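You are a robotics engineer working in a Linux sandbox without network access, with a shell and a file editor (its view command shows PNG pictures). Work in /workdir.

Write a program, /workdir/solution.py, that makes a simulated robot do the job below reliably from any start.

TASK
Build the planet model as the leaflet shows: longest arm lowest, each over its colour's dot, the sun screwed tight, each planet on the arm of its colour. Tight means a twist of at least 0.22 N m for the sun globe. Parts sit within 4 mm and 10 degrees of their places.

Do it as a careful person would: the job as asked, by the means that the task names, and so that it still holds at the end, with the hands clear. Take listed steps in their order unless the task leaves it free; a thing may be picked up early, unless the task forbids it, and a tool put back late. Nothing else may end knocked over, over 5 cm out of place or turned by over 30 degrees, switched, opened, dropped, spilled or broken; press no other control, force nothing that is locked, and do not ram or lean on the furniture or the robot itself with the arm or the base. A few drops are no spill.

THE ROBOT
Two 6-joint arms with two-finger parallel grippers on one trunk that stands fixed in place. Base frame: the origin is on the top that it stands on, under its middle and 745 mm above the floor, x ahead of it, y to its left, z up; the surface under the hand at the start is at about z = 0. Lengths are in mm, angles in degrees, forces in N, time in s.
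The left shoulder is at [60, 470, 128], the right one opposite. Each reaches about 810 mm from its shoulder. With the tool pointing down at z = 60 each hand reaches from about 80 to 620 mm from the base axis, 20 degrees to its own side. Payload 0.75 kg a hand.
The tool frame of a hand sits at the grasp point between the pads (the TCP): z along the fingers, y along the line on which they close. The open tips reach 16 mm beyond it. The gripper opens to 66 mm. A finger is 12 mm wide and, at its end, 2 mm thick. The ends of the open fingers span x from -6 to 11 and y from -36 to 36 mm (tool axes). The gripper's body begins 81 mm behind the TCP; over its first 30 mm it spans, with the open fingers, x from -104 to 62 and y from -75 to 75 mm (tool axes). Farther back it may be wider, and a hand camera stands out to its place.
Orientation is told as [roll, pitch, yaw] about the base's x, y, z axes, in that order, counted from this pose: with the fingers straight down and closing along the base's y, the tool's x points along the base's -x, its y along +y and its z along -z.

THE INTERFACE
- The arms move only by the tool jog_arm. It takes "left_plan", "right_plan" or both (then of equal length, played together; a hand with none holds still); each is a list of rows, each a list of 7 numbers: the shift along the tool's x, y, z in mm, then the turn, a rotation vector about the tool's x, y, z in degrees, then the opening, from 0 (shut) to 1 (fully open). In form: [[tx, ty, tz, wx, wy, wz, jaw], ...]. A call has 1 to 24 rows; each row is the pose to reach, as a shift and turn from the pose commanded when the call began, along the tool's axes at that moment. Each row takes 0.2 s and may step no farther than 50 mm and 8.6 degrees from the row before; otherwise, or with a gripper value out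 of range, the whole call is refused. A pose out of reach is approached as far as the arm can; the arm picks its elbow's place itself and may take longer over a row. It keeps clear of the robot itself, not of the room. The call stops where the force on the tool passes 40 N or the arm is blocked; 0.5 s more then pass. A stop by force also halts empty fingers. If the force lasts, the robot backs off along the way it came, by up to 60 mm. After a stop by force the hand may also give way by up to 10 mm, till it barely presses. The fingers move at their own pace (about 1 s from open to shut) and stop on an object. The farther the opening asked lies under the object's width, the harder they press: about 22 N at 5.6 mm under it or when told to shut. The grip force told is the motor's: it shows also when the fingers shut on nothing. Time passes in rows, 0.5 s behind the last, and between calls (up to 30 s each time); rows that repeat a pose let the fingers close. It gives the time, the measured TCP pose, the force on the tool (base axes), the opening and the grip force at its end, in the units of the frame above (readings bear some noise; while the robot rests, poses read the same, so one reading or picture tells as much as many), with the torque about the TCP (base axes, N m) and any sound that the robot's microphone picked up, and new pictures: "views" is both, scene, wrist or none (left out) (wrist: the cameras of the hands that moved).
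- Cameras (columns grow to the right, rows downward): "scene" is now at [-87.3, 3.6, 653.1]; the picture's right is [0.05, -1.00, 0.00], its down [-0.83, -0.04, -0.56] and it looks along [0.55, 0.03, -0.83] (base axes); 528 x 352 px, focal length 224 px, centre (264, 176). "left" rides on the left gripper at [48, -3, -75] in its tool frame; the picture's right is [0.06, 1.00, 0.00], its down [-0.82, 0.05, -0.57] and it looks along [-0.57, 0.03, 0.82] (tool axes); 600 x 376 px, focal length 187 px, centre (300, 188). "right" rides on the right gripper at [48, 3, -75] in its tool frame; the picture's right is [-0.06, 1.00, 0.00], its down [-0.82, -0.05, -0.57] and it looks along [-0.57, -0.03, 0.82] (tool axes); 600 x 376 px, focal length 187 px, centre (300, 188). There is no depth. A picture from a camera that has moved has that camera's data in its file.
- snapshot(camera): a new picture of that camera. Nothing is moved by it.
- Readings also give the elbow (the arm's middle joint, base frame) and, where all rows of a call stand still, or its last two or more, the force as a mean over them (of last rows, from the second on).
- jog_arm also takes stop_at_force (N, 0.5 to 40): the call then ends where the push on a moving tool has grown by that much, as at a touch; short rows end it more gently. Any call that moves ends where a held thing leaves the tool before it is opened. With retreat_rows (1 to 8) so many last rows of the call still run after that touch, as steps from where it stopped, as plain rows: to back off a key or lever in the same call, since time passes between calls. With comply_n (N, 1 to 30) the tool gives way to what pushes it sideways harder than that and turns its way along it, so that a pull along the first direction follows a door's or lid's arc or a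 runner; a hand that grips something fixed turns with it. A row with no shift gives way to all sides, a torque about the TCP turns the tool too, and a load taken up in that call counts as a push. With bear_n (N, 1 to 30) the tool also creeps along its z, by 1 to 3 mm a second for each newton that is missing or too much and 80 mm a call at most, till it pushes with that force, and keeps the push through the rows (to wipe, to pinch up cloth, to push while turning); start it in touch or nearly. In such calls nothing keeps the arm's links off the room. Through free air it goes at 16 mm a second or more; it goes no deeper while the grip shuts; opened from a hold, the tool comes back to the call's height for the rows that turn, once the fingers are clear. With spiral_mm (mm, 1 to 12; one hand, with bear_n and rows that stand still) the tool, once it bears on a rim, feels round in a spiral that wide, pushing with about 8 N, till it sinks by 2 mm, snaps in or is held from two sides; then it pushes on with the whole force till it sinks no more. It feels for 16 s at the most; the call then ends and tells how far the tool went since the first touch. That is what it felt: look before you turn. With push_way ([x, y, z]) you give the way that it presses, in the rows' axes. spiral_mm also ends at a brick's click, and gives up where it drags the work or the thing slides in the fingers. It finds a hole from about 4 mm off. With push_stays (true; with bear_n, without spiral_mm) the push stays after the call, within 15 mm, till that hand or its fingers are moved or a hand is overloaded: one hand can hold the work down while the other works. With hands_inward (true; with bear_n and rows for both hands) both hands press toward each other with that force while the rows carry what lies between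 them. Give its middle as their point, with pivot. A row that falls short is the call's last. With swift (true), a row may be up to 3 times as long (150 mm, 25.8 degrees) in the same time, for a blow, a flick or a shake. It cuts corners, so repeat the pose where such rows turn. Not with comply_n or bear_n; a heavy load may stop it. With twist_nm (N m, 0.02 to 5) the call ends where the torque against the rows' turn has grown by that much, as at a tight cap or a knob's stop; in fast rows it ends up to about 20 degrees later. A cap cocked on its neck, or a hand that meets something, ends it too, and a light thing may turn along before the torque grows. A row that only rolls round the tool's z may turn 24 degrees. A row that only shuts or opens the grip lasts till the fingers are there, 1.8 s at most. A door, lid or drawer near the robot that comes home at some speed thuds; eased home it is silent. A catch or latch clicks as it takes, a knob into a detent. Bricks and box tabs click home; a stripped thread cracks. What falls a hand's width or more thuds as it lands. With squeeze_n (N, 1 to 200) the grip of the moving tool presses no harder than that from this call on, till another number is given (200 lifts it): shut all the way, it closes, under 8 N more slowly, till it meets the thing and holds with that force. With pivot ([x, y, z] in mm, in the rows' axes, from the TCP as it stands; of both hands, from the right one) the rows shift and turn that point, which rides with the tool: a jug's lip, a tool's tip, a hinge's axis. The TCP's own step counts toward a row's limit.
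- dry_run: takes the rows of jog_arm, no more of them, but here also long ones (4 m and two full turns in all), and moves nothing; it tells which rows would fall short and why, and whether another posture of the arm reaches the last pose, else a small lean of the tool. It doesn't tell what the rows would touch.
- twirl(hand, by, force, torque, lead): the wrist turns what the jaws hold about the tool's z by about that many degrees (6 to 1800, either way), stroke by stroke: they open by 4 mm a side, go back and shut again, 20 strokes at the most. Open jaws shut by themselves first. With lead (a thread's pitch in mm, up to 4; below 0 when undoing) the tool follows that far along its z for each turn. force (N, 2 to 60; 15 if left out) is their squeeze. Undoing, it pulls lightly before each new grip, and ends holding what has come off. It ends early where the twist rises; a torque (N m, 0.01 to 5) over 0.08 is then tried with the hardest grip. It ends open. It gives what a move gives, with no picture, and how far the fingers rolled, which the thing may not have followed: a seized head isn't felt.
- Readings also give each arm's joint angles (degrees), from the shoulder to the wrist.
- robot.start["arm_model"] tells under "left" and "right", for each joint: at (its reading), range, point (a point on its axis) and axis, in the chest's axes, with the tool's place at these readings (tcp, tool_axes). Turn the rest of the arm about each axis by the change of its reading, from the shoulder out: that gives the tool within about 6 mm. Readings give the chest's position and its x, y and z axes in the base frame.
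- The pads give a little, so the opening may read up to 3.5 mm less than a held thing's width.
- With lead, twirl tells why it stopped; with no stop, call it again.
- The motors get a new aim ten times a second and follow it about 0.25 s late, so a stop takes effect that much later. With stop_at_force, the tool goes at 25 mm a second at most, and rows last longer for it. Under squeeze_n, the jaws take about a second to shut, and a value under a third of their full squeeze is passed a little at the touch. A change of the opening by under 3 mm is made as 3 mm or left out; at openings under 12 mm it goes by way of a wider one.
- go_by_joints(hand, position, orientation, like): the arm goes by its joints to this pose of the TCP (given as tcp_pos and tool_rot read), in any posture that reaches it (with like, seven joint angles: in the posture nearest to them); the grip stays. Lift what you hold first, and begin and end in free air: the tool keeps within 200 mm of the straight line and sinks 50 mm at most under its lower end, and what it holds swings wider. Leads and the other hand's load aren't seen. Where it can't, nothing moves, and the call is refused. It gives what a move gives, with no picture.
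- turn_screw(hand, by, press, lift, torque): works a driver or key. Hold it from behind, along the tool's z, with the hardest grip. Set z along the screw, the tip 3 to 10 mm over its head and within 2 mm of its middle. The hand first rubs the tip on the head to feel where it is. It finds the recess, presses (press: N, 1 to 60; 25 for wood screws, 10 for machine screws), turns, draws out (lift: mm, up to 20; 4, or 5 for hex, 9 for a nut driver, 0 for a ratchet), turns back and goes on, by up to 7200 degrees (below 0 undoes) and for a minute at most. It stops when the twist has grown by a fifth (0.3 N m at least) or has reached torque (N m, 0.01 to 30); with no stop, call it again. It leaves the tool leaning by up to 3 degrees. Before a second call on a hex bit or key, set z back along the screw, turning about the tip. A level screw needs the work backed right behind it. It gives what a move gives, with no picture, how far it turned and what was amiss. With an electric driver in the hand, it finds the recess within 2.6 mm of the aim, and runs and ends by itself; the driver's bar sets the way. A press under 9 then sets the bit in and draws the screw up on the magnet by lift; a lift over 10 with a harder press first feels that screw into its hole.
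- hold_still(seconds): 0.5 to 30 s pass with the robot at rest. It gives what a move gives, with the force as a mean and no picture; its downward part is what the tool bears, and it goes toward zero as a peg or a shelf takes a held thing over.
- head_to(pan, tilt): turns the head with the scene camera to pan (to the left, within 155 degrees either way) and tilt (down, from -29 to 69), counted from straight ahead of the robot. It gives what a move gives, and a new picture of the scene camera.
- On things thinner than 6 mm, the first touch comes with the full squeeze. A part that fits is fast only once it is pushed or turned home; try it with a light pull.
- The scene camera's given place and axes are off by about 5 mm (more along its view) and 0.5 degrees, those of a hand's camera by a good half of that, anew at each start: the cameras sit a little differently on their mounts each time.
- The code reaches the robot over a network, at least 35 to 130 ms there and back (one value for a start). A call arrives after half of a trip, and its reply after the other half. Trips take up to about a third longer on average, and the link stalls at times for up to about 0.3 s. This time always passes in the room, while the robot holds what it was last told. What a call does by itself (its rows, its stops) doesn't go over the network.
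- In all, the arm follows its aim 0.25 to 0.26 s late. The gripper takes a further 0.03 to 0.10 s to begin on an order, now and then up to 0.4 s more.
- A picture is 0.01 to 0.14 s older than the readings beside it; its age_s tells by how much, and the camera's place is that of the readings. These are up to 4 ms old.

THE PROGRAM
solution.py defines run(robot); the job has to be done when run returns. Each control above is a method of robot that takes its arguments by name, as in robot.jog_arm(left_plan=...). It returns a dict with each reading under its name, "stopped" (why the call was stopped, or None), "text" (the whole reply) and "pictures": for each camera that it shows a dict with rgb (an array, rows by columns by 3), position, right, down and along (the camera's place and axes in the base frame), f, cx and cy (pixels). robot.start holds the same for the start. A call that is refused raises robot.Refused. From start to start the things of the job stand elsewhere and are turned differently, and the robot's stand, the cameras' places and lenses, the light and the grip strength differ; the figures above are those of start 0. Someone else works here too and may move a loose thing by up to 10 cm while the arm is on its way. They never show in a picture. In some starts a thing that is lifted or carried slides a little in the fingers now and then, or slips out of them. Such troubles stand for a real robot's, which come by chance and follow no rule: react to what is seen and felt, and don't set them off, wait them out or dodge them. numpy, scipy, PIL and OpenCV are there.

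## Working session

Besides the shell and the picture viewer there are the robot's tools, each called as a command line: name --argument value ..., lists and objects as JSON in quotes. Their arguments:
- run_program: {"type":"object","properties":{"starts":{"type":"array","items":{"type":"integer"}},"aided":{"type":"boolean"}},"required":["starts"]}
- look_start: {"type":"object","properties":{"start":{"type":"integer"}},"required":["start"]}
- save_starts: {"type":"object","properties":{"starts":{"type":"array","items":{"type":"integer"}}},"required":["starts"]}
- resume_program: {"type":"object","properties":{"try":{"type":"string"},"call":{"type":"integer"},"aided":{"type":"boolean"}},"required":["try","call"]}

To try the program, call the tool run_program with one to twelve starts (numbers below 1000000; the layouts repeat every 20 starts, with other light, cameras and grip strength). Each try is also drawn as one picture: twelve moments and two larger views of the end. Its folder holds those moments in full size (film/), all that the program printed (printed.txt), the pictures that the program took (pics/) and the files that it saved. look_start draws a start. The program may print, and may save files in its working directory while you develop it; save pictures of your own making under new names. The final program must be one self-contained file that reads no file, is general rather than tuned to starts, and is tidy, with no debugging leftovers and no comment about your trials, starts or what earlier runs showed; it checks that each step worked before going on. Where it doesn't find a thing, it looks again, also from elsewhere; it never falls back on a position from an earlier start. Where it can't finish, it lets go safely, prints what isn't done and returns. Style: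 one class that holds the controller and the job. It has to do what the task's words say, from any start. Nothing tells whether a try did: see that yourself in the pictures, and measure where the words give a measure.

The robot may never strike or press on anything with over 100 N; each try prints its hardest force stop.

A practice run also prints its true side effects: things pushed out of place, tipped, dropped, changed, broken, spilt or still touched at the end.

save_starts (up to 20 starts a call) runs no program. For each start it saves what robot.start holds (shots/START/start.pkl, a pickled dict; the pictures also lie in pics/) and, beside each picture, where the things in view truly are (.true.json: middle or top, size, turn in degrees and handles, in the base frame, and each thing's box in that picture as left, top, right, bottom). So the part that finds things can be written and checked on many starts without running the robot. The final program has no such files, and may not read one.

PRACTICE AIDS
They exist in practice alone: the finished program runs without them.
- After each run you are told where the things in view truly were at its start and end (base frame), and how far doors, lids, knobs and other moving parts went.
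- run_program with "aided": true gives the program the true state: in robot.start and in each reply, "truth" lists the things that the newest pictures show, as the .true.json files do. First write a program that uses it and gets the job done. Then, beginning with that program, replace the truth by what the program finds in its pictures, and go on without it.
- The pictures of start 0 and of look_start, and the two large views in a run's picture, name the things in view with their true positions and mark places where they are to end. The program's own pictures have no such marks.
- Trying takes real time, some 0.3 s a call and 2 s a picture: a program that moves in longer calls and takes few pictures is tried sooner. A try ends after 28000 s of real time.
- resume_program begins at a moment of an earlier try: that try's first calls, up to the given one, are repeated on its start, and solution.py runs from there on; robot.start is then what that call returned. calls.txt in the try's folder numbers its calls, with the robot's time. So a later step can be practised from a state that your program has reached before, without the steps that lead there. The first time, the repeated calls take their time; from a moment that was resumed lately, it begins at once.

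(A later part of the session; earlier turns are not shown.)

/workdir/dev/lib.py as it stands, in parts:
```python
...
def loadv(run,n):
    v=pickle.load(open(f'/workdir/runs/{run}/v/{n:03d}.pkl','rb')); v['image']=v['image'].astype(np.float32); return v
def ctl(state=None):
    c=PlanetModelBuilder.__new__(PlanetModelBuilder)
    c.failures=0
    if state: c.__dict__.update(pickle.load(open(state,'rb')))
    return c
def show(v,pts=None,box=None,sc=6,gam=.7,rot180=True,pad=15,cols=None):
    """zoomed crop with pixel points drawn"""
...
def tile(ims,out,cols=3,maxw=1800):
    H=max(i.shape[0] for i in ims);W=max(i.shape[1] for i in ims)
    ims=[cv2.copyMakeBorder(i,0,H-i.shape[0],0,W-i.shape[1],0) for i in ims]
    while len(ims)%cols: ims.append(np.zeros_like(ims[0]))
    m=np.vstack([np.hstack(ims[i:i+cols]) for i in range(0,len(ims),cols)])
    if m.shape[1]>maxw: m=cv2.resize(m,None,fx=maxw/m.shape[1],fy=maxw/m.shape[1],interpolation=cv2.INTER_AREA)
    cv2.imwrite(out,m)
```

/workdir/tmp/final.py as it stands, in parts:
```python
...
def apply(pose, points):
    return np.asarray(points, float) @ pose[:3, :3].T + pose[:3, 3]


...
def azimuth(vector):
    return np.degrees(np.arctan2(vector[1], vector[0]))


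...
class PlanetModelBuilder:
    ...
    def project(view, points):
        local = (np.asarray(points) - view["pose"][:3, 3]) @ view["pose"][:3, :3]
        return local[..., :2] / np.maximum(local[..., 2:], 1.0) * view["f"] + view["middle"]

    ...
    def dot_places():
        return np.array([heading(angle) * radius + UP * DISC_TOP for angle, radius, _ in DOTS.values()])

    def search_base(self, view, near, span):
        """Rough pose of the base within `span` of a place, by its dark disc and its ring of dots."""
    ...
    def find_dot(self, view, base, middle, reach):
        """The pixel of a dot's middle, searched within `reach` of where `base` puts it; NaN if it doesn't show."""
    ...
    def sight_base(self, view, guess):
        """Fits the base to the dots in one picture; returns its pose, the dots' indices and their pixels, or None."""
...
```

```bash
cd /workdir; cat src/50_job.py src/60_mount.py
```

```text
    # ------------------------------------------------------------------ looking around

    def survey(self, hand):
        """Pictures of the hand's side of the table."""
        self.grip(hand, 66)
        side, views = np.sign(SHOULDER[hand][1]), []
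        for x, y in ((400, 400), (400, 190), (270, 190), (140, 190), (170, 360), (270, 400)):
            for lean in (0, 15, 30):
                pose = frame([x, side * y, 220], tool_turn(0, lean))
                if self.posture(hand, pose) is not None:
                    views.append(self.travel(hand, pose, look=True))
                    break
        return views

    def take_stock(self, views, parts):
        """Notes where these parts lie, as far as the pictures show them."""
        for view in views:
            self.place_view(view)
        for part in parts:
            pose = self.locate(part, views)
            if pose is not None:
                self.loose[part] = pose
            for view in views:
                view["tones"] = {material: tone for material, tone in view["tones"].items() if material == "brass"}

    def aimed_at(self, hand, place, direction, slant, distance):
        """A reachable pose from which the hand's camera sees a place between the fingers, or None."""
        for tip in (0, 10, -10, 20, 30):
            for farther in (0, 30, 60):
                turn = tool_turn(direction, slant + tip - 24)
                sight = UP * np.cos(np.radians(slant + tip)) - heading(direction) * np.sin(np.radians(slant + tip))
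                pose = frame(place + sight * (distance + farther) - turn @ self.mount[hand][:3, 3], turn)
                if self.room(hand, pose, self.obstacles()) > 20 and self.permitted(hand, pose, 66):
                    return pose
        return None

    def look_at(self, hand, place, turns=(45, -45), slant=28, distance=175):
        """Pictures of a place from several sides; after each failure, from other ones."""
        outward, views = azimuth(place - SHOULDER[hand]) + (0, 15, -15, 30, -30)[self.failures % 5], []
        for turn in turns:
            for share in (1, 0.6, 0.2, 1.6, 2.4, 3.2):
                pose = self.aimed_at(hand, place, outward + turn * share, slant, distance + 4 * self.failures)
                if pose is None:
                    continue
                if all(norm((pose @ self.mount[hand] - view["pose"])[:3, 3]) > 50 for view in views):
                    views.append(self.travel(hand, pose, look=True))
                    break
        return views

    @staticmethod
    def nearest_hands(place):
        return sorted(SHOULDER, key=lambda hand: norm(place[:2] - SHOULDER[hand][:2]))

    def use(self, hand):
        """Clears the way for a hand by parking the other one."""
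        other = next(name for name in SHOULDER if name != hand)
        if abs(self.tool(other)[1, 3]) < 400 or self.tool(other)[2, 3] < 250:
            self.park(other)
        return hand

    def search_for(self, part):
        """Looks for a part that isn't where it was, on its own side of the table and then on the other."""
        for hand in sorted(SHOULDER, key=lambda hand: hand != HANDS[part[0]]):
            wanted = [other for other in PARTS if other == part or HANDS[other[0]] == hand]
            self.take_stock(self.survey(self.use(hand)), [other for other in wanted if other not in self.mounted])
            if part in self.loose:
                return
        raise Trouble(f"{name_of(part)} is nowhere to be seen")

    def find_base(self):
        """Rough pose of the base, from the head's camera."""
        for pan, pitch in ((0, 56), (20, 62), (-20, 62), (0, 69), (0, 45)):
            self.reading = {**self.reading, **self.robot.head_to(pan=pan, tilt=pitch)}
            base = self.search_base(self.view("scene"), [310, 20], 230)
            if base is not None:
                self.base = base
                return
        raise Trouble("the base is nowhere to be seen")

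    def fit_base(self, view, guess):
        """The base's pose near a guess, by what shows of its dots, and the share of their outlines that was found."""
        hand, parts = view["camera"], dict(self.mounted)
        if hand in self.held:
            parts[self.held[hand][0]] = inv(guess) @ view["tool"] @ self.held[hand][1]
        screens = [solid for part, pose in parts.items() for solid in screens_of(part, pose)]
        level = frame(guess[:3, 3] * [1, 1, 0], [0, 0, azimuth(guess[:3, 0])])
        return self.fit([view], screens + solids_of(BASE), level, [4, 4, 1.5, 0.3, 0.3, 3], (6, 4, 2.5, 1.5, 1.5))

    def update_base(self, view, needed=True):
        """Measures the base in a hand's picture; returns how far it was from where it was thought to be."""
        pose, support = self.fit_base(view, self.base)
        if support < 0.45:
            rough = self.search_base(view, self.base[:3, 3], 140)
            if rough is not None:
                pose, support = max((pose, support + 0.1), self.fit_base(view, rough), key=lambda fit: fit[1])
        self.note("base", support, pose[:3, 3], azimuth(pose[:3, 0]), tilt(pose))
        if support < 0.45 and not needed:
            return 0.0
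        if support < 0.4:
            self.lost_base = True
            raise Trouble("the base's dots don't show")
        moved, self.base, self.lost_base = norm(pose[:2, 3] - self.base[:2, 3]), pose, False
        return moved

    def look_at_base(self, hand):
        for turn in (0, 50, -50):
            try:
                for view in self.look_at(hand, self.base[:3, 3] + UP * DISC_TOP, [turn], 20, 250):
                    self.update_base(view)
                    return view
            except Trouble:
                self.park(hand)
                self.find_base()
        raise Trouble("the base can't be measured")

    # ------------------------------------------------------------------ taking and putting down

    def close_on(self, hand, part, pose, tool, width):
        """Moves in from just before a grip, closes the fingers and checks that they hold the part."""
        self.glide(hand, backed(tool, 22), 12)
        self.settle(hand, backed(tool, 22), (0, 0, 12), 0.7, 3.0, 2.0, 3)
        self.glide(hand, tool, 6, rest=1)
        short = (inv(self.tool(hand)) @ tool)[2, 3]
        if short < 4:
            self.settle(hand, tool, (0, 0, 12), 0.5, 0.8, 1.5, 3)
            short = (inv(self.tool(hand)) @ tool)[2, 3]
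        self.note("at grip", (inv(self.tool(hand)) @ tool)[:3, 3])
        self.failed_grips.append((part, tool))
        if short > 2.5:
            raise Trouble(f"the fingers can't get down to {name_of(part)}")
        grip = inv(self.tool(hand)) @ pose
        reached = self.grip(hand, 0)
        self.note("gripped", part, reached, width, self.reading[hand + "_grasp_force"])
        if not (2 * GLOBES[part[1]] if part[0] == "globe" else width) - 4.0 < reached < width + 4.5:
            raise Trouble(f"the fingers missed {name_of(part)}")
        self.failed_grips.pop()
        self.held[hand], self.unseen = (part, frame([0, -grip[1, 3], 0]) @ grip if part[0] == "globe" else grip), 0

    def pick(self, hand, part, views, tool, width, opening):
        """Takes a loose part and lifts it."""
        before = self.loose[part]
        self.travel(hand, backed(tool, 45))
        views = views + [self.look(hand)]
        near, support = self.fit(views[-1:], solids_of(part), before, [3, 3, 1, 2, 2, 2], (5, 3, 2))
        if support < 0.25 or norm(near[:3, 3] - before[:3, 3]) > 6:
            raise Trouble(f"{name_of(part)} is no longer where it was")
        solids, turning = (solids_of(part), (1.5, 1.5, 1.5)) if part[0] == "arm" else (solids_of(part)[:-1], FIXED)
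        pose = self.fit(views + views[-1:], solids, before, [2, 2, 2, *turning], (2, 1.5))[0]
        self.note("pick", part, before[:3, 3], near[:3, 3], pose[:3, 3], support, tilt(pose))
        self.loose[part] = pose
        self.grip(hand, opening)
        self.close_on(hand, part, pose, pose @ inv(before) @ tool, width)
        self.glide(hand, raised(self.tool(hand), max(16, (POST_TOP + 10 - pose[2, 3]) * self.on_post(pose))), 4)
        self.follow(hand, self.swing(hand, self.joints(hand), self.above(hand, self.joints(hand), 40)), rest=1)
        self.see_held(hand, self.look(hand))

    def see_arm(self, view, part, pose):
        """A held arm's pose near a guess, or as it may have slid from there, and the share of its outline found."""
        solids, spread, reaches = solids_of(part), [2, 1, 2, 0.7, 4, 1.5], (3, 2, 1.5, 1.2)
        fits = [self.fit([view], solids, pose, spread, reaches, view["tool"])]
        if fits[0][1] < 0.53:
            pivot = view["tool"] @ frame([0, 0, 13])
            for (x, z), slip in product(((0, 0), (-3.5, 0), (3.5, 0), (0, 3.5)), (0, -9, 9, -20, 20, -33, 33)):
                slid = pivot @ frame([x, 0, z], [0, slip, 0]) @ inv(pivot) @ pose
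                fits.append(self.fit([view], solids, slid, spread, (4, *reaches), view["tool"]))
        return max(fits, key=lambda fit: max(fit[1] + 0.22, 0.55) if fit is fits[0] else fit[1])

    def see_ball(self, view, part, pose):
        """A held globe's place near a guess and the share of its outline found; its distance stays unless it slid."""
        sight = pointed(pose, unit(pose[:3, 3] - view["pose"][:3, 3]))
        body = [("shaded grey" if skin == "grey" else skin, *shape) for skin, *shape in solids_of(part)[:-1]]
        turning = (4, 4, 4) if part[1] == "yellow" else FIXED
        found, support = self.fit([view], body, pose, [2, 2, 0.03, *turning], (3, 2, 1.5), sight)
        if support < 0.45 or norm(found[:3, 3] - pose[:3, 3]) > 0.7:
            slid = self.fit([view], body, pose, [4, 4, 2, *turning], (12, 8, 5, 3, 1.5, 1.5), sight)
            return slid if slid[1] > support - 0.02 else (found, support)
        return found, support

    def see_foot(self, view, part, pose):
        """A held globe's pose, turned to suit its peg or neck in the picture; None if that doesn't show."""
        solids, best = screens_of(part, np.eye(4))[:-1] + solids_of(part)[-1:], (None, 0.3)
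        for searched in (False, True):
            if searched:
                axis, clear = self.search_peg([view], part[1], pose[:3, 3], pose[:3, 2], -np.inf)
                pose = pointed(pose, axis) if clear > 1 else pose
            found = self.fit([view], solids, pose, [*FIXED, 6, 6, 6], (4, 2, 1.5, 1.2))
            best = max(best, found, key=lambda fit: fit[1])
            if best[1] > 0.42:
                break
        self.note("foot", searched, best[1])
        return best[0]

    def see_held(self, hand, view):
        """Measures how the hand holds its part; returns how far the part has turned in the fingers."""
        part, before = self.held[hand]
        if self.opening(hand) < 4:
            raise Trouble(f"{name_of(part)} has slipped out of the fingers")
        pose, support = (self.see_arm if part[0] == "arm" else self.see_ball)(view, part, view["tool"] @ before)
        if support < 0.25:
            pose = None
        elif part[0] == "globe":
            pose = self.see_foot(view, part, pose)
        self.unseen = self.unseen + 1 if pose is None else 0
        grip = before if pose is None else inv(view["tool"]) @ pose
        self.note("held", part, grip[:3, 3], grip[:3, 2], azimuth(grip[:3, 0]), support, self.opening(hand), self.unseen)
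        self.held[hand] = (part, grip)
        return norm(rotvec(inv(before) @ grip))

    def check_held(self, hand, view, allowed):
        """Measures the held part and objects if it doesn't show or has turned by more than is allowed."""
        if self.see_held(hand, view) > allowed or self.unseen > 1:
            raise Trouble(f"{name_of(self.held[hand][0])} has moved in the fingers")

    def unhold(self, hand):
        """Notes that the hand's part, if it has one, stays where it is now."""
        if hand in self.held:
            part, grip = self.held.pop(hand)
            if part == BASE:
                self.base, self.lost_base = self.tool(hand) @ grip, True
            else:
                self.loose[part] = self.tool(hand) @ grip

    def let_go(self, hand, spare=10):
        """Opens the fingers a little and draws the hand back along them."""
        self.unhold(hand)
        self.grip(hand, self.opening(hand) + spare)
        for distance in (40, 25, 12):
            if self.posture(hand, backed(self.tool(hand), distance), 1.0) is not None:
                self.glide(hand, backed(self.tool(hand), distance), 7)
                break

    def put_down(self, hand):
        """Lays the held part on a free place of the table."""
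        part, grip = self.held[hand]
        if part[0] == "globe" and self.unseen > 1 and self.foot_shows(part[1], grip[:3, 2]):
            # a foot that ought to show, and doesn't, is behind its ball
            grip = pointed(grip, unit(self.mount[hand][:3, 3] - grip[:3, 3]))
            self.held[hand] = (part, grip)
        poses = (self.resting(hand, part, grip, self.opening(hand), useful) for useful in (True, False))
        pose = next((pose for pose in poses if pose is not None), None)
        if pose is None:
            raise Trouble(f"there is no place to put {name_of(part)} down")
        tool = pose @ inv(grip)
        self.see_held(hand, self.travel(hand, raised(tool, 45), look=True))
        grip = self.held[hand][1]
        tool = raised(tool, lowest(part, pose) - lowest(part, tool @ grip))
        self.glide(hand, raised(tool, 9), 8, rest=1)
        for level in (1.5, -7):
            self.glide(hand, raised(tool, level), 2, rest=1)
            if self.tool(hand)[2, 3] - tool[2, 3] > level + 1.8:
                break
        self.note("put down", part, (self.tool(hand) @ grip)[:3, 3], tilt(self.tool(hand) @ grip))
        self.glide(hand, raised(self.tool(hand), 0.3), 2)
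        self.let_go(hand, 12)

    def move_base(self):
        """Brings the base to a place where both hands can work on it."""
        for hand in self.nearest_hands(self.base[:3, 3]):
            if hand in self.held:
                continue
            self.grip(self.use(hand), 66)
            self.look_at_base(hand)
            for stand, (tool, width, opening) in product(self.good_stands(), self.picks(hand, BASE, True)):
                change, grip = inv(self.base) @ stand, inv(tool) @ self.base
                way = [raised(self.base @ frame(change[:3, 3] * share, rotvec(change) * share) @ inv(grip), 30)
                       for share in np.linspace(0, 1, 7)]
                angles = [self.posture(hand, pose, 4.0) for pose in way + [backed(stand @ inv(grip), 40)]]
                if all(each is not None for each in angles) and abs(np.diff(angles, axis=0)).max() < 60:
                    return self.shift_base(hand, tool, width, opening, way)
        raise Trouble("the base is out of reach")

    def shift_base(self, hand, tool, width, opening, way):
        """Takes hold of the base and brings it to the end of a way: carried if it has to turn, otherwise slid."""
        before = self.base
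        self.travel(hand, backed(tool, 45))
        if self.update_base(self.look(hand)) > 8:
            raise Trouble("the base has been moved")
        self.grip(hand, opening)
        self.close_on(hand, BASE, self.base, self.base @ inv(before) @ tool, width)
        self.tight = False
        if norm(rotvec(inv(way[0]) @ way[-1])) > 12:
            self.carry_base(hand, way)
        goal = raised(way[-1], self.tool(hand)[2, 3] - way[-1][2, 3])
        if norm((goal - self.tool(hand))[:3, 3]) > 5:
            self.glide(hand, goal, 3, rest=2)
            self.note("base slid", (self.tool(hand) @ self.held[hand][1])[:3, 3], self.reading[hand + "_force"])
        self.let_go(hand, 16)
        self.grip(hand, 66)
        self.look_at_base(hand)
        self.leeway = np.clip(self.overreach(self.base).max() + 5, 24, self.leeway + 10)

    def carry_base(self, hand, way):
        """Lifts the held base just clear of the table, follows a way of tool poses and sets it down.

        The shoulder can't rise under that weight, so the way is kept from leading toward it.
        """
        grip, wrists = self.held[hand][1], np.array([wrist_of(hand, pose) * [1, 1, 0] for pose in way])
        shifts = unit(wrists) * np.maximum.accumulate(norm(wrists, axis=1))[:, None] - wrists
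        way = [frame(shift) @ pose for shift, pose in zip(shifts, way)]
        self.follow(hand, np.linspace(self.joints(hand), self.needed_posture(hand, way[0]), 6)[1:], rest=2)
        more = np.clip(16 - (self.tool(hand) @ grip)[2, 3], 0, 20)
        path = [self.above(hand, self.needed_posture(hand, pose), more) for pose in way]
        self.follow(hand, np.linspace(self.joints(hand), path[0], 4)[1:])
        self.note("base lifted", more, (self.tool(hand) @ grip)[:3, 3], norm(shifts, axis=1))
        self.follow(hand, np.vstack([np.linspace(start, end, 5)[1:] for start, end in zip(path, path[1:])]), rest=2)
        self.note("base carried", (self.tool(hand) @ grip)[:3, 3], self.reading[hand + "_force"])
        self.follow(hand, np.linspace(path[-1], self.needed_posture(hand, raised(way[-1], -30), 0.0), 8)[1:], rest=2)
    # ------------------------------------------------------------------ mounting

    def hub_at(self, hand, height):
        """The tool's pose with the held arm's hub on the post's axis at this height."""
        part, grip = self.held[hand]
        return self.base @ frame(UP * height, [0, 0, DOTS[part[1]][0]]) @ inv(grip)

    def held_pose(self, hand):
        """The held part's pose in the base's frame."""
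        return inv(self.base) @ self.tool(hand) @ self.held[hand][1]

    def aim_at_post(self, hand):
        """Measures the base and the held arm in one picture; returns how far the base had moved."""
        view = self.look(hand)
        moved = self.update_base(view)
        self.check_held(hand, view, 9 if self.held_pose(hand)[2, 3] < POST_TOP else 45)
        self.note("aim", self.held_pose(hand)[:3, 3], rotvec(inv(self.seat_of(self.held[hand][0])) @ self.held_pose(hand)))
        return moved

    def mount_arm(self, hand):
        """Threads the held arm onto the post and takes it down to its seat."""
        part = self.held[hand][0]
        seat = self.seat_of(part)[2, 3]
        self.travel(hand, self.hub_at(hand, POST_TOP + 16))
        if self.aim_at_post(hand) > 10:
            raise Trouble("the base has been moved")
        for attempt in range(6):
            hub = self.held[hand][1][:3, 3]
            if self.held_pose(hand)[2, 3] > POST_TOP:
                self.glide(hand, self.hub_at(hand, POST_TOP + 4), 4)
                self.settle(hand, self.hub_at(hand, POST_TOP + 4), hub, 0.5, tries=16)
                self.sink(hand, self.held_pose(hand)[2, 3] - HEX_TOP - 10, hub, 2.0)
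                self.aim_at_post(hand)
            self.settle(hand, self.hub_at(hand, HEX_TOP + 7), hub, 0.3, turn=0.7, tries=24)
            self.note("settled", self.held_pose(hand)[:3, 3])
            depth = max(seat + 1, HEX_TOP - 6)
            self.sink(hand, self.held_pose(hand)[2, 3] - depth, hub, 1.5)
            self.aim_at_post(hand)
            askew = abs(wrap(azimuth(self.held_pose(hand)[:3, 0]) - DOTS[part[1]][0]))
            if self.held_pose(hand)[2, 3] < HEX_TOP - 2.5 and askew < 1 + attempt:
                break
            self.sink(hand, self.held_pose(hand)[2, 3] - HEX_TOP - 7, hub, 2.0)
            self.aim_at_post(hand)
        else:
            raise Trouble(f"{name_of(part)} doesn't go onto the post")
        line = frame(self.held_pose(hand)[:3, 3] * [1, 1, 0])
        for push in (0, 2, 5):
            self.glide(hand, self.base @ line @ inv(self.base) @ self.hub_at(hand, seat - push), 4, rest=1)
            self.note("down", self.held_pose(hand)[:3, 3] - [0, 0, seat], self.reading[hand + "_force"])
            if self.held_pose(hand)[2, 3] > seat - push + 1.5 and self.held_pose(hand)[2, 3] < seat + 2.5:
                break
        if self.held_pose(hand)[2, 3] > seat + (7 if seat < DISC_TOP + 1 else 3):
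            raise Trouble(f"{name_of(part)} sticks on the post")
        self.glide(hand, self.tool(hand), 2)
        self.let_go(hand)
        views = [self.look(hand)]
        pose, support = self.fit(views, solids_of(part), self.base @ self.seat_of(part), [1, 1, 3, 1, 1, 3])
        self.note("mounted", part, (inv(self.base @ self.seat_of(part)) @ pose)[:3, 3], rotvec(inv(self.base @ self.seat_of(part)) @ pose), support)
        if support < 0.33 or self.bar_colour(views, part[1], pose) < 0.12 or not self.in_seat(part, pose):
            raise Trouble(f"{name_of(part)} isn't seated")
        self.mark_mounted(part, pose)

    def mark_mounted(self, part, pose):
        """Notes that a part is in its seat; an arm keeps the small turn that its hub's play has left it with."""
        seat = self.seat_of(part)
        turn = azimuth((inv(self.base @ seat) @ pose)[:3, 0]) if part[0] == "arm" else 0.0
        self.mounted[part] = seat @ frame(turn=[0, 0, np.clip(turn, -3, 3)])
        del self.loose[part]
```

```bash
cd /workdir; cat src/70_globes.py src/80_main.py
```

```text
    def socket_of(self, part):
        """The mouth that takes a globe's foot, as a pose in the room, and the solids round it in that pose's frame."""
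        arm = ("arm", "grey" if part == SUN else part[1])
        reach, height = ARMS[arm[1]]
        mouth = UP * (POST_TOP - self.seat_of(arm)[2, 3]) if part == SUN else np.array([reach, 0, height])
        solids = solids_of(arm)[5:7] if part == SUN else solids_of(arm)[:3]
        solids = [(material, corners - mouth, 0) for material, corners, _ in solids]
        return self.base @ self.mounted[arm] @ frame(mouth), solids

    def see_socket(self, view, socket, spread):
        """Corrects the pose of the mouth that the held globe is meant for, across the line of sight."""
        part, grip = self.held[view["camera"]]
        solids = screens_of(part, inv(socket) @ view["tool"] @ grip) + self.socket_of(part)[1]
        sight = pointed(socket, unit(socket[:3, 3] - view["pose"][:3, 3]))
        reaches = (2 * spread + 1, 3, 2, 1.5, 1.2)
        found, support = self.fit([view], solids, socket, [spread, spread, 0.01, *FIXED], reaches, sight)
        self.note("socket", support, (found[:3, 3] - socket[:3, 3]) @ view["tool"][:3, :3])
        if support > 0.3:
            return found
        if self.update_base(view) > 4:
            raise Trouble("the base has been moved")
        return socket

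    def insert_globe(self, hand):
        """Brings the held globe's foot into its mouth; returns the mouth's pose.

        The camera tells least about the foot's distance. Where the foot is blocked, its height tells that.
        """
        part, grip = self.held[hand]
        turn = self.mounting(hand, part, grip, self.opening(hand))[:3, :3]

        def foot():
            return apply(self.held[hand][1], foot_of(part[1]))

        def foot_at(place):
            return frame(place - turn @ foot_of(part[1]), turn) @ inv(self.held[hand][1])

        self.hover(hand, foot_at(self.socket_of(part)[0][:3, 3]), 50)
        view = self.look(hand)
        self.update_base(view, needed=False)
        self.check_held(hand, view, 12)
        socket = self.see_socket(view, self.socket_of(part)[0], 3.0)
        self.glide(hand, foot_at(socket[:3, 3] + UP * 14), 10)
        depths = np.linspace(-4, 4, 81)
        belief = np.zeros_like(depths)
        for offset in np.vstack([np.zeros((4, 3)), circle(0.9, 0, 4), circle(1.8, 0, 5)]):
            self.glide(hand, foot_at(socket[:3, 3] + UP * 6), 4, rest=1)
            view = self.look(hand)
            self.check_held(hand, view, 12)
            socket = self.see_socket(view, socket, 1.5)
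            errors = depths[:, None] * unit(socket[:3, 3] - view["pose"][:3, 3])
            best = np.argmax(belief - 0.5 * (depths / 1.2) ** 2)
            aim = socket[:3, 3] - errors[best] + offset
            self.settle(hand, foot_at(aim + UP * 4.5), foot(), 0.25, tries=20)
            self.sink(hand, apply(self.tool(hand), foot())[2] - aim[2] + 6, foot(), 1.5)
            view = self.look(hand)
            socket = self.see_socket(view, socket, 1.0)
            globe = self.see_ball(view, part, view["tool"] @ self.held[hand][1])[0]
            misses = apply(globe, foot_of(part[1])) - socket[:3, 3] + errors
            ahead = unit(errors[-1] * [1, 1, 0])  # log
            self.note("try", depths[best], 0, misses[40] @ ahead, misses[40] @ np.cross(UP, ahead), misses[40, 2], (apply(self.tool(hand), foot()) - aim)[2])
            if misses[best, 2] < -2.8:
                return frame(-errors[best]) @ socket
            aside = norm(misses[:, :2], axis=1)
            rests = -np.clip((1.05 - aside) / 0.8, 0, 1)
            likely = np.exp(-0.5 * ((misses[:, 2] - rests) / 0.4) ** 2) * soft(aside - 0.4, 0.2)
            belief = 0.7 * belief + np.log(likely + 0.01)
            self.sink(hand, -6, foot(), 2.0)
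        raise Trouble(f"{name_of(part)} doesn't go into its place")

    def push_home(self, hand, socket):
        """Lowers the held planet's peg down its cup, and objects if most of the peg stays out."""
        part, grip = self.held[hand]
        foot = apply(grip, foot_of(part[1]))
        for attempt in range(4):
            rest = apply(self.tool(hand), foot)[2] - socket[2, 3] + PEG_LENGTH
            self.note("rest", rest, self.reading[hand + "_force"])
            if rest < 2.5 or attempt == 3:
                break
            self.sink(hand, rest + 1, foot, 1.5)
        if rest > PEG_LENGTH / 2:
            raise Trouble(f"{name_of(part)} sticks in the mouth of its cup")

    def mount_globe(self, hand):
        """Sets the held sun on the stud, or the held planet into its cup, and checks that it stays there."""
        part = self.held[hand][0]
        socket = self.insert_globe(hand)
        if part != SUN:
            self.push_home(hand, socket)
        self.let_go(hand)
        seat = frame(socket[:3, 3] + UP * (GLOBES[part[1]] + (8 if part == SUN else 1)))
        pose, support = self.fit([self.look(hand)], solids_of(part)[:-1], seat, [1, 1, 4, *FIXED], (8, 5, 3, 2, 1.5))
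        self.note("mounted", part, pose[:3, 3] - seat[:3, 3], support)
        if support < 0.35 or norm(pose[:3, 3] - seat[:3, 3]) > (6 if part == SUN else 3.5):
            raise Trouble(f"{name_of(part)} isn't seated")
        self.mark_mounted(part, pose)

    # ------------------------------------------------------------------ screwing the sun on

    def roll(self, hand, angle, **options):
        """Turns the wrist alone, clockwise as seen from above; returns the twist that it then holds."""
        steps = np.linspace(0, angle, int(abs(angle) / 7.5) + 2)[1:]
        self.send(hand, [self.command[hand] + np.eye(6)[5] * step for step in steps], **options)
        return self.reading[hand + "_ft_torque"][2]

    def straddle_sun(self, hand):
        """Puts the open fingers round the sun with the wrist wound back; returns how far the sun is above its seat."""
        def wound_back(centre):
            return frame(centre + UP * 7, tool_turn(azimuth(centre - SHOULDER[hand]) + STROKE / 2, 0))

        self.grip(hand, 64, squeeze_n=200)
        if norm(self.tool(hand)[:3, 3] - self.base[:3, 3] - UP * self.mounted[SUN][2, 3]) > 22:
            self.hover(hand, wound_back(apply(self.base, self.mounted[SUN][:3, 3])), 48)
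            if self.update_base(self.look(hand)) > 5:
                raise Trouble("the base has been moved")
            self.glide(hand, wound_back(apply(self.base, self.mounted[SUN][:3, 3] + UP * 4)), 6)
        self.roll(hand, -STROKE / 2 - self.joints(hand)[5])
        view = self.look(hand)
        self.update_base(view)
        guess = self.base @ raised(self.mounted[SUN], 2.5)
        pose, support = self.fit([view], solids_of(SUN)[:1], guess, [1, 1, 4, *FIXED], (7, 4, 2, 1.5))
        self.note("sun", (inv(self.base) @ pose)[:3, 3], support)
        if support < 0.4:
            del self.mounted[SUN]
            raise Trouble("the sun isn't on the stud")
        self.settle(hand, wound_back(pose[:3, 3]), (0, 0, 7), 0.6, 1.5, 1.0, 4)
        return (inv(self.base) @ pose)[2, 3] - self.mounted[SUN][2, 3]

    def screw_sun(self, hand):
        """Runs the sun down its thread with a light grip that would slip, then tightens it."""
        gap, stiff, idle = np.inf, False, []
        for _ in range(16):
            before, gap = gap, self.straddle_sun(hand)
            if stiff and gap > 2.5:
                # stiff so far above its seat, the sun is cocked on its thread: undo it by a stroke
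                self.roll(hand, STROKE)
                self.grip(hand, 0)
                self.roll(hand, -STROKE)
                gap, stiff = np.inf, False
            elif stiff or gap > before - 0.3:
                stiff = False
                if self.tighten(hand, np.clip(np.median(idle or [0.08]), 0.03, 0.15)) and self.straddle_sun(hand) < 2.5:
                    self.tight = True
                    return self.let_go(hand)
            else:
                self.grip(hand, 0, squeeze_n=7)
                try:
                    idle += [self.roll(hand, STROKE / 2, twist_nm=0.1) for _ in range(2)]
                except Trouble:
                    stiff = True
        raise Trouble("the sun doesn't get tight")

    def tighten(self, hand, idle):
        """Turns the sun in small steps, bearing down so that the base stays; returns whether it reached its twist.

        `idle` is what the wrist's torque reads while the sun runs freely.
        """
        self.grip(hand, 0)
        self.sink(hand, 8, step=2.0)
        twists, turned, loaded = [0.0], 0.0, 0.0
        while turned < STROKE and loaded < 36 and np.mean(twists[-2:]) < TWIST:
            step = np.clip((TWIST - twists[-1]) * 20, 1.5, 7)
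            twists.append(self.roll(hand, step) - idle)
            turned, loaded = turned + step, loaded + step * (twists[-1] > 0.12)
        self.note("tighten", idle, turned, np.array(twists))
        self.roll(hand, -1.5)
        self.sink(hand, -0.5)
        return np.mean(twists[-2:]) > TWIST - 0.05

    # ------------------------------------------------------------------ the job

    def get_ready(self):
        """Calibrates both hands so that they agree on the base's place, and finds everything on the table."""
        self.base = frame([310, 20, 0])
        self.take_command()
        for hand in SHOULDER:
            self.park(hand)
        self.find_base()
        surveys, places = {}, {}
        for hand in SHOULDER:
            surveys[hand] = self.survey(hand)
            self.calibrate(hand, self.find_fingertips(surveys[hand]))
            places[hand] = self.base[:2, 3].copy()
            self.park(hand)
        if norm(places["left"] - places["right"]) < 30:
            self.base[:2, 3] = (places["left"] + places["right"]) / 2
            for hand in SHOULDER:
                self.errors[hand][6:8] += self.base[:2, 3] - places[hand]
        for kind, hand in HANDS.items():
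            views = surveys.pop(hand)
            self.take_stock(views, [part for part in PARTS if part[0] == kind])
            board = self.find_arm_board() if kind == "arm" else self.find_globe_board(views)
            if board is not None:
                self.boards[kind] = board
        self.ready = True

    def fetch(self, part, make_room=True):
        """Looks closely at a loose part and takes it, with its usual hand if it can; else takes what is in its way."""
        place, spheres = self.loose[part][:3, 3], placed(part, self.loose[part])
        hands = [hand for hand in SHOULDER if norm(spheres[:, :2] - SHOULDER[hand][:2], axis=1).min() < 660]
        for seen, hand in enumerate(sorted(hands, key=lambda hand: hand != HANDS[part[0]])):
            self.grip(self.use(hand), 66)
            views = self.look_at(hand, np.minimum(place, [np.inf, np.inf, 60]), distance=175 + max(0, place[2] - 60))
            pose = self.locate(part, views, place) if views else None
            if pose is None and seen:
                break
            if pose is None:
                del self.loose[part]
                raise Trouble(f"{name_of(part)} isn't where it was")
            self.loose[part] = pose
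            if norm(pose[:2, 3] - place[:2]) > 45:
                return None
            if self.in_seat(part, pose):
                return self.mark_mounted(part, pose)
            plan = self.plan_pick(hand, part, True) or self.plan_pick(hand, part, False)
            if plan:
                return self.pick(hand, part, views, *plan)
        gaps = {other: self.gap(placed(other, pose), spheres) for other, pose in self.loose.items()}
        neighbours = sorted((other for other in gaps if other != part and gaps[other] < 50), key=gaps.get)
        if not (make_room and neighbours):
            raise Trouble(f"there is no way to take {name_of(part)}")
        return self.fetch(neighbours[self.failures % len(neighbours)], False)

    def well_held(self, hand):
        """Whether the held part can be mounted from its present grip."""
        (part, grip), width = self.held[hand], self.opening(hand)
        if part[0] == "arm":
            fit = norm(grip[:2, 3]) < 12 and grip[2, 2] < -0.85
        else:
            fit = self.foot_shows(part[1], grip[:3, 2]) and (part[1] != "yellow" or width > 2 * RING_RADIUS - 8)
        return fit and self.unseen < 2 and self.mounting(hand, part, grip, width) is not None

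    def advance(self, part):
        """One step toward having a part mounted."""
        if not self.ready:
            return self.get_ready()
        hand, handy = next(iter(self.held), None), self.overreach(self.base).max() <= self.leeway
        if hand and (not self.carries(part) or (handy and not self.lost_base and not self.well_held(hand))):
            return self.put_down(self.use(hand))
        if self.lost_base:
            return self.look_at_base(self.use(hand or self.nearest_hands(self.base[:3, 3])[0]))
        if part in self.mounted:
            return self.screw_sun(self.use(self.nearest_hands(self.base[:3, 3] - [0, 35, 0])[0]))
        if not handy:
            return self.move_base()
        if hand is None:
            wanted = next((other for other, pose in self.loose.items() if self.on_post(pose)), part)
            return self.fetch(wanted) if wanted in self.loose else self.search_for(wanted)
        return (self.mount_arm if part[0] == "arm" else self.mount_globe)(self.use(hand))

    def recover(self):
        """After a trouble: gets both hands into free air and finds out what they hold."""
        for hand in SHOULDER:
            if hand in self.held and self.held[hand][0] == BASE:
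                self.sink(hand, (self.tool(hand) @ self.held[hand][1])[2, 3], step=3.0)
                self.unhold(hand)
            if self.opening(hand) < 4:
                self.unhold(hand)
            if hand not in self.held and self.jaw[hand] == 0:
                self.grip(hand, self.opening(hand) + 10, squeeze_n=200)
            height = self.tool(hand)[2, 3]
            if height < 180:
                clear = self.above(hand, self.joints(hand), max(160 - height, 30))
                self.glide(hand, self.true_pose(hand, clear), 8, rest=1)
            if hand in self.held:
                self.see_held(hand, self.look(hand))
        self.take_command()

    def done(self, part):
        return part in self.mounted and (part != SUN or self.tight)

    def attempt(self, step, *arguments):
        """Recovers from the last trouble, if there was one, and does a step; returns whether that went well."""
        try:
            if self.trouble:
                self.recover()
            self.trouble = None
            step(*arguments)
        except (Trouble, self.robot.Refused, np.linalg.LinAlgError) as trouble:
            self.trouble, self.failures = trouble, self.failures + 1
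            self.note("TROUBLE", trouble)
        self.checkpoint(None)
        return self.trouble is None

    def install(self, part):
        """Works on a part until it is mounted, or gives up after too many troubles; returns whether it is done."""
        self.failures = 0
        for _ in range(30):
            if self.done(part) or self.failures > 10:
                break
            self.attempt(self.advance, part)
        if not self.done(part):
            print(f"Gave up on {name_of(part)}: {self.trouble or 'no grip serves to mount it'}")
        return self.done(part)

    def review(self):
        """Looks the model over from three sides and takes globes that aren't in their places off the list."""
        if self.lost_base:
            self.look_at_base(self.use("right"))
        views = self.look_at(self.use("right"), self.base[:3, 3] + UP * HEX_TOP, (0, 50, -50), 25, 260)
        supports = {part: [] for part in self.mounted if part[0] == "globe"}
        for view in views:
            self.update_base(view)
            for part in supports:
                seat = self.base @ self.mounted[part]
                pose, support = self.fit([view], solids_of(part)[:-1], seat, [1, 1, 1, *FIXED], (4, 2, 1.5))
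                supports[part].append(support * (norm(pose[:3, 3] - seat[:3, 3]) < 5))
        self.note("review", {part[1]: np.round(values, 2).tolist() for part, values in supports.items()})
        for part, values in supports.items():
            if len(values) > 1 and max(values) < 0.15:
                del self.mounted[part]
                self.tight &= part != SUN

    def stand_clear(self):
        """Lays down what a hand still holds and takes both hands away."""
        for hand in list(self.held):
            self.put_down(hand)
        for hand in SHOULDER:
            self.park(hand)

    def build(self):
        """Does the whole job and tells what is left undone."""
        for _ in range(2):
            if not all(self.install(part) for part in PARTS if part not in PLANETS):
                break
            for part in PLANETS:
                self.install(part)
            if self.attempt(self.review) and all(map(self.done, PARTS)):
                break
        for _ in range(4):
            if self.attempt(self.stand_clear):
                break
        left = [name_of(part) for part in PARTS if not self.done(part)]
        print("Not done: " + ", ".join(left) if left else "The planet model is built.")
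```

```bash
cd /workdir; cat g.sh; cat tmp/v2.py; cat dev/lib.py; ./g.sh 044_start31 0 110 | head -70
```

```text
#!/bin/bash
# g.sh run from to [exclude] [width]
awk -v a=$2 -v b=$3 '{c=substr($1,3)+0; if(c>=a&&c<=b) print}' /workdir/runs/$1/log.txt | grep -vE "located|STATE|${4:-zzzz}" | sed -E "s/ t[0-9]+ w[0-9]+\]/]/; s/[(),']//g; s/np.float64//g; s/ +/ /g; s/\[ /[/g; s/ \]/]/g" | cut -c1-${5:-140}
import sys; sys.path.insert(0,'/workdir/dev')
from lib import *
# v2.py run:view[:x0,y0,x1,y1[:scale]] ...
ims=[]
for a in sys.argv[1:]:
    w=a.split(':'); v=loadv(w[0],int(w[1])); box=list(map(int,w[2].split(','))) if len(w)>2 and w[2] else [0,0,*v['image'].shape[1::-1]]
    ims.append(show(v,[],box=box,sc=float(w[3]) if len(w)>3 else 600/(box[2]-box[0])))
tile(ims,'/workdir/tmp/m1.png',min(3,len(ims)))
import sys,pickle,glob,json
sys.path.insert(0,'/workdir/dev')
import devkit,cv2,numpy as np
ns,_=devkit.load(); globals().update(ns)
def loadv(run,n):
    v=pickle.load(open(f'/workdir/runs/{run}/v/{n:03d}.pkl','rb')); v['image']=v['image'].astype(np.float32); return v
def ctl(state=None):
    c=PlanetModelBuilder.__new__(PlanetModelBuilder)
    c.failures=0
    if state: c.__dict__.update(pickle.load(open(state,'rb')))
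    return c
def show(v,pts=None,box=None,sc=6,gam=.7,rot180=True,pad=15,cols=None):
    """zoomed crop with pixel points drawn"""
    im=v['image']; H,W=im.shape[:2]
    if box is None:
        P=np.vstack(pts); P=P[np.isfinite(P).all(1)]; box=[max(0,int(P[:,0].min())-pad),max(0,int(P[:,1].min())-pad),min(W,int(P[:,0].max())+pad),min(H,int(P[:,1].max())+pad)]
    c=(255*(np.clip(im[box[1]:box[3],box[0]:box[2],::-1],0,255)/255)**gam).astype('u1')
    c=cv2.resize(c,None,fx=sc,fy=sc,interpolation=cv2.INTER_CUBIC)
    cols=cols or [(0,255,0),(0,0,255),(255,0,255),(255,255,0),(0,255,255)]
    for i,P in enumerate(pts or []):
        for p in np.reshape(P,(-1,2)):
            if np.isfinite(p).all() and abs(p).max()<5000: cv2.circle(c,tuple(np.round(((p-box[:2]+.5)*sc-.5)*16).astype(int).tolist()),16,cols[i%len(cols)],-1,cv2.LINE_AA,4)
    return np.ascontiguousarray(c[::-1,::-1]) if rot180 and v['camera']!='scene' else c
def tile(ims,out,cols=3,maxw=1800):
    H=max(i.shape[0] for i in ims);W=max(i.shape[1] for i in ims)
    ims=[cv2.copyMakeBorder(i,0,H-i.shape[0],0,W-i.shape[1],0) for i in ims]
    while len(ims)%cols: ims.append(np.zeros_like(ims[0]))
    m=np.vstack([np.hstack(ims[i:i+cols]) for i in range(0,len(ims),cols)])
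    if m.shape[1]>maxw: m=cv2.resize(m,None,fx=maxw/m.shape[1],fy=maxw/m.shape[1],interpolation=cv2.INTER_AREA)
    cv2.imwrite(out,m)
[c13 v8] sighting left 8 [2] [362.74 157.5] [-0.06 0.02 0.01 1.46 0.26 0.47 4.01 1.82 0.13 0.75 3.36 -2.25 -0.02 0. -0.16]
[c14 v9] sighting left 7 [6] [360.31 155.18] [-0.08 -0.29 0.1 2.08 0.67 -1.08 6.7 1.23 -0.66 0.42 3.16 -2.27 -0.15 0.19 -0.14]
[c15 v10] sighting left 8 [10] [360.32 155.84] [-0.08 -0.48 0.51 1.98 0.36 -1.17 6.6 0.87 0.23 0.36 3.2 -2.32 -0.12 0.23 -0.13]
[c16 v11] sighting left 8 [16] [360.24 155.46] [-0.08 -0.5 0.36 2.04 0.54 -1.34 6.9 0.74 -0.79 0.32 3.16 -2.37 -0.15 0.25 -0.13]
[c17 v12] sighting left 8 [18] [360.32 155.67] [-0.08 -0.35 0.28 2.04 0.53 -1.35 6.64 1.07 0.01 0.27 3.19 -2.35 -0.12 0.28 -0.13]
[c18 v13] sighting left 7 [21] [360.36 155.61] [-0.08 -0.36 0.26 2.04 0.57 -1.38 6.69 1.03 -0.25 0.24 3.2 -2.35 -0.11 0.3 -0.13]
[c19 v14] sighting left 7 [24] [360.36 155.71] [-0.08 -0.32 0.22 2.04 0.59 -1.39 6.64 1.09 -0.15 0.21 3.23 -2.35 -0.09 0.31 -0.13]
[c20 v15] sighting left 7 [26] [360.33 155.74] [-0.08 -0.32 0.22 2.04 0.58 -1.4 6.63 1.11 -0.04 0.22 3.24 -2.32 -0.08 0.31 -0.13]
[c29 v22] no sighting right
[c30 v23] no sighting right
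[c31 v24] no sighting right
[c32 v25] no sighting right
[c33 v26] no sighting right
[c34 v27] sighting right 6 [6] [361.63 172.24] [0. 0.16 0.13 -0.25 2.75 2.12 5.32 7.25 1.39 0.53 -1.36 8.34 0.02 0.01 0.11]
[c35 v28] sighting right 6 [12] [355.56 170.88] [-0. 0.06 -0.26 0.08 4.15 0.62 8.88 9.82 -1.67 0.56 -1.09 8.34 0.23 -0.01 0.1]
[c36 v29] sighting right 8 [19] [355.24 170.89] [-0.01 0.1 -0.13 0.24 3.94 0.41 8.87 9.08 -0.91 0.62 -0.91 8.33 0.37 -0.06 0.09]
[c36 v29] TROUBLE the right camera doesnt see the base
[c52 v37] sighting left 8 [3] [362.86 157.07] [-0.06 0.01 0.02 1.51 0.38 0.45 4.4 1.53 -0.06 0.77 3.38 -2.29 -0.02 0. -0.14]
[c53 v38] sighting left 8 [6] [360.51 154.91] [-0.09 -0.23 0.09 2.17 0.6 -1.06 6.71 1.65 -0.71 0.41 3.3 -2.29 -0.07 0.2 -0.12]
[c54 v39] sighting left 8 [13] [360.36 155.65] [-0.08 -0.53 0.51 2.04 0.4 -1.44 6.87 0.79 -0.18 0.27 3.36 -2.35 -0.03 0.29 -0.1]
[c55 v40] sighting left 8 [20] [360.03 155.56] [-0.08 -0.52 0.39 2.08 0.58 -1.67 7.14 0.6 -0.67 0.25 3.31 -2.4 -0.06 0.31 -0.1]
[c56 v41] sighting left 8 [22] [360.16 155.58] [-0.08 -0.48 0.33 2.08 0.61 -1.62 7.06 0.7 -0.73 0.25 3.34 -2.39 -0.03 0.3 -0.1]
[c57 v42] sighting left 7 [26] [360.24 155.78] [-0.08 -0.37 0.23 2.04 0.65 -1.57 6.8 0.85 -0.38 0.24 3.33 -2.41 -0.04 0.31 -0.1]
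[c58 v43] sighting left 7 [34] [360.31 155.89] [-0.08 -0.3 0.13 2.04 0.71 -1.55 6.71 0.96 -0.41 0.22 3.37 -2.4 -0.01 0.32 -0.1]
[c59 v44] sighting left 7 [40] [360.23 155.91] [-0.08 -0.33 0.2 2.04 0.66 -1.65 6.75 0.91 -0.25 0.18 3.34 -2.42 -0.03 0.34 -0.1]
[c68 v51] sighting right 8 [7] [354.05 170.51] [-0.01 0.18 0.15 0.37 3.94 0.16 9.32 9. 1.61 0.5 -1.35 8.3 0.03 0.01 0.02]
[c69 v52] sighting right 7 [10] [353.46 170.47] [-0.01 0.2 0.36 0.32 3.45 0.12 8.36 8.14 2.67 0.35 -0.93 8.32 0.34 0.1 0.02]
[c70 v53] sighting right 7 [14] [355.79 169.83] [-0. -0.26 0.48 0.11 3.88 0.59 9.95 10.9 -0.5 0.38 -0.99 8.33 0.31 0.08 0.02]
[c71 v54] sighting right 7 [19] [355.05 170.33] [-0.01 -0.37 0.53 0.34 3.85 0.21 10.68 10.71 -1.37 0.53 -0.94 8.34 0.34 -0.02 0.01]
[c72 v55] sighting right 8 [21] [355.03 170.34] [-0.01 -0.38 0.56 0.34 3.83 0.24 10.73 10.73 -1.37 0.52 -0.94 8.34 0.34 -0.01 0.01]
[c73 v56] sighting right 6 [33] [355.05 170.56] [-0.01 -0.28 0.38 0.28 3.84 0.38 10.16 10.39 -1.55 0.44 -0.92 8.34 0.36 0.04 0.01]
[c74 v57] sighting right 6 [45] [355.3 170.63] [-0.01 -0.34 0.52 0.27 3.76 0.38 10.29 10.56 -1.47 0.48 -0.95 8.36 0.33 0.02 0.01]
[c75 v58] sighting right 6 [51] [355.04 170.61] [-0.01 -0.15 0.24 0.26 3.88 0.31 9.75 10.01 -1.17 0.46 -0.95 8.35 0.33 0.03 0.01]
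[c77 v58] peg sun [-0.61 -0.77 -0.17] 3.13 7.19 0.0
[c77 v58] peg grey [0.11 0.1 0.99] 0.62 20.9 0.0
[c77 v58] peg grey [0.88 0.33 0.34] 0.48 9.17 0.0
[c77 v58] peg grey [-0.48 0.16 0.86] -0.0 5.38 0.0
[c77 v58] peg grey [-0.77 0.14 -0.62] 2.24 18.91 0.0
[c77 v58] peg white [-0.01 0.16 0.99] 0.94 19.27 0.0
[c77 v58] peg blue [-0.12 0.42 0.9] 0.05 22.39 0.0
[c77 v58] peg red [-0.02 0.09 1.] 0.39 19.07 0.0
[c77 v58] peg orange [-0.03 0.03 1.] 0.13 13.68 0.0
[c77 v58] peg yellow [-0.01 0.16 0.99] 0.14 20.28 0.0
[c77 v58] peg teal [0. 0. 1.] 0.0 11.98 0.0
[c77 v58] peg purple [0.34 0.11 0.94] 0.64 22.67 0.0
[c79 v59] base 0.94 [357.95 163.07 -0.32] 87.95 0.08
[c81 v60] base 0.95 [357.51 163.72 0.55] 87.94 0.05
[c88 v60] at grip [-0.13 -0.44 0.45]
[c89 v60] gripped base dark 11.9 12 26.1
[c91 v60] base lifted 0.15 [354.46 167.81 17.76] [0. 0. 0. 0. 0. 0. 0.]
[c93 v60] base carried [257.34 19.18 15.84] [-7.1 17.7 -15.6]
[c98 v61] base 0.94 [259.69 19.89 -1.13] 147.63 0.05
```

```bash
cd /workdir; cat > tmp/e1.py <<'E'
import sys; sys.path.insert(0,'/workdir/dev')
from lib import *
c=ctl(); ims=[]
for n in range(22,28):
    v=loadv('044_start31',n)
    r=c.search_base(v,[360,155],140)
    pts=[]
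    if r is not None:
        pts.append(c.project(v,apply(r,c.dot_places())))
        f=np.array([c.find_dot(v,r,m,7) for m in c.dot_places()]); pts.append(f)
        print(n,r[:3,3],azimuth(r[:3,0]),np.isfinite(f[:,0]).sum(), c.sight_base(v,r) is not None)
    ims.append(show(v,pts,sc=4,pad=30))
tile(ims,'/workdir/tmp/m1.png',3)
E
python tmp/e1.py
```

```text
22 [362. 199.   0.] 90.0 2 False
23 [362. 193.   0.] 88.0 1 False
24 [364. 191.   0.] 86.0 1 False
25 [352. 199.   0.] 90.0 1 False
26 [362. 197.   0.] 90.0 1 False
27 [370. 191.   0.] 88.0 3 True
```

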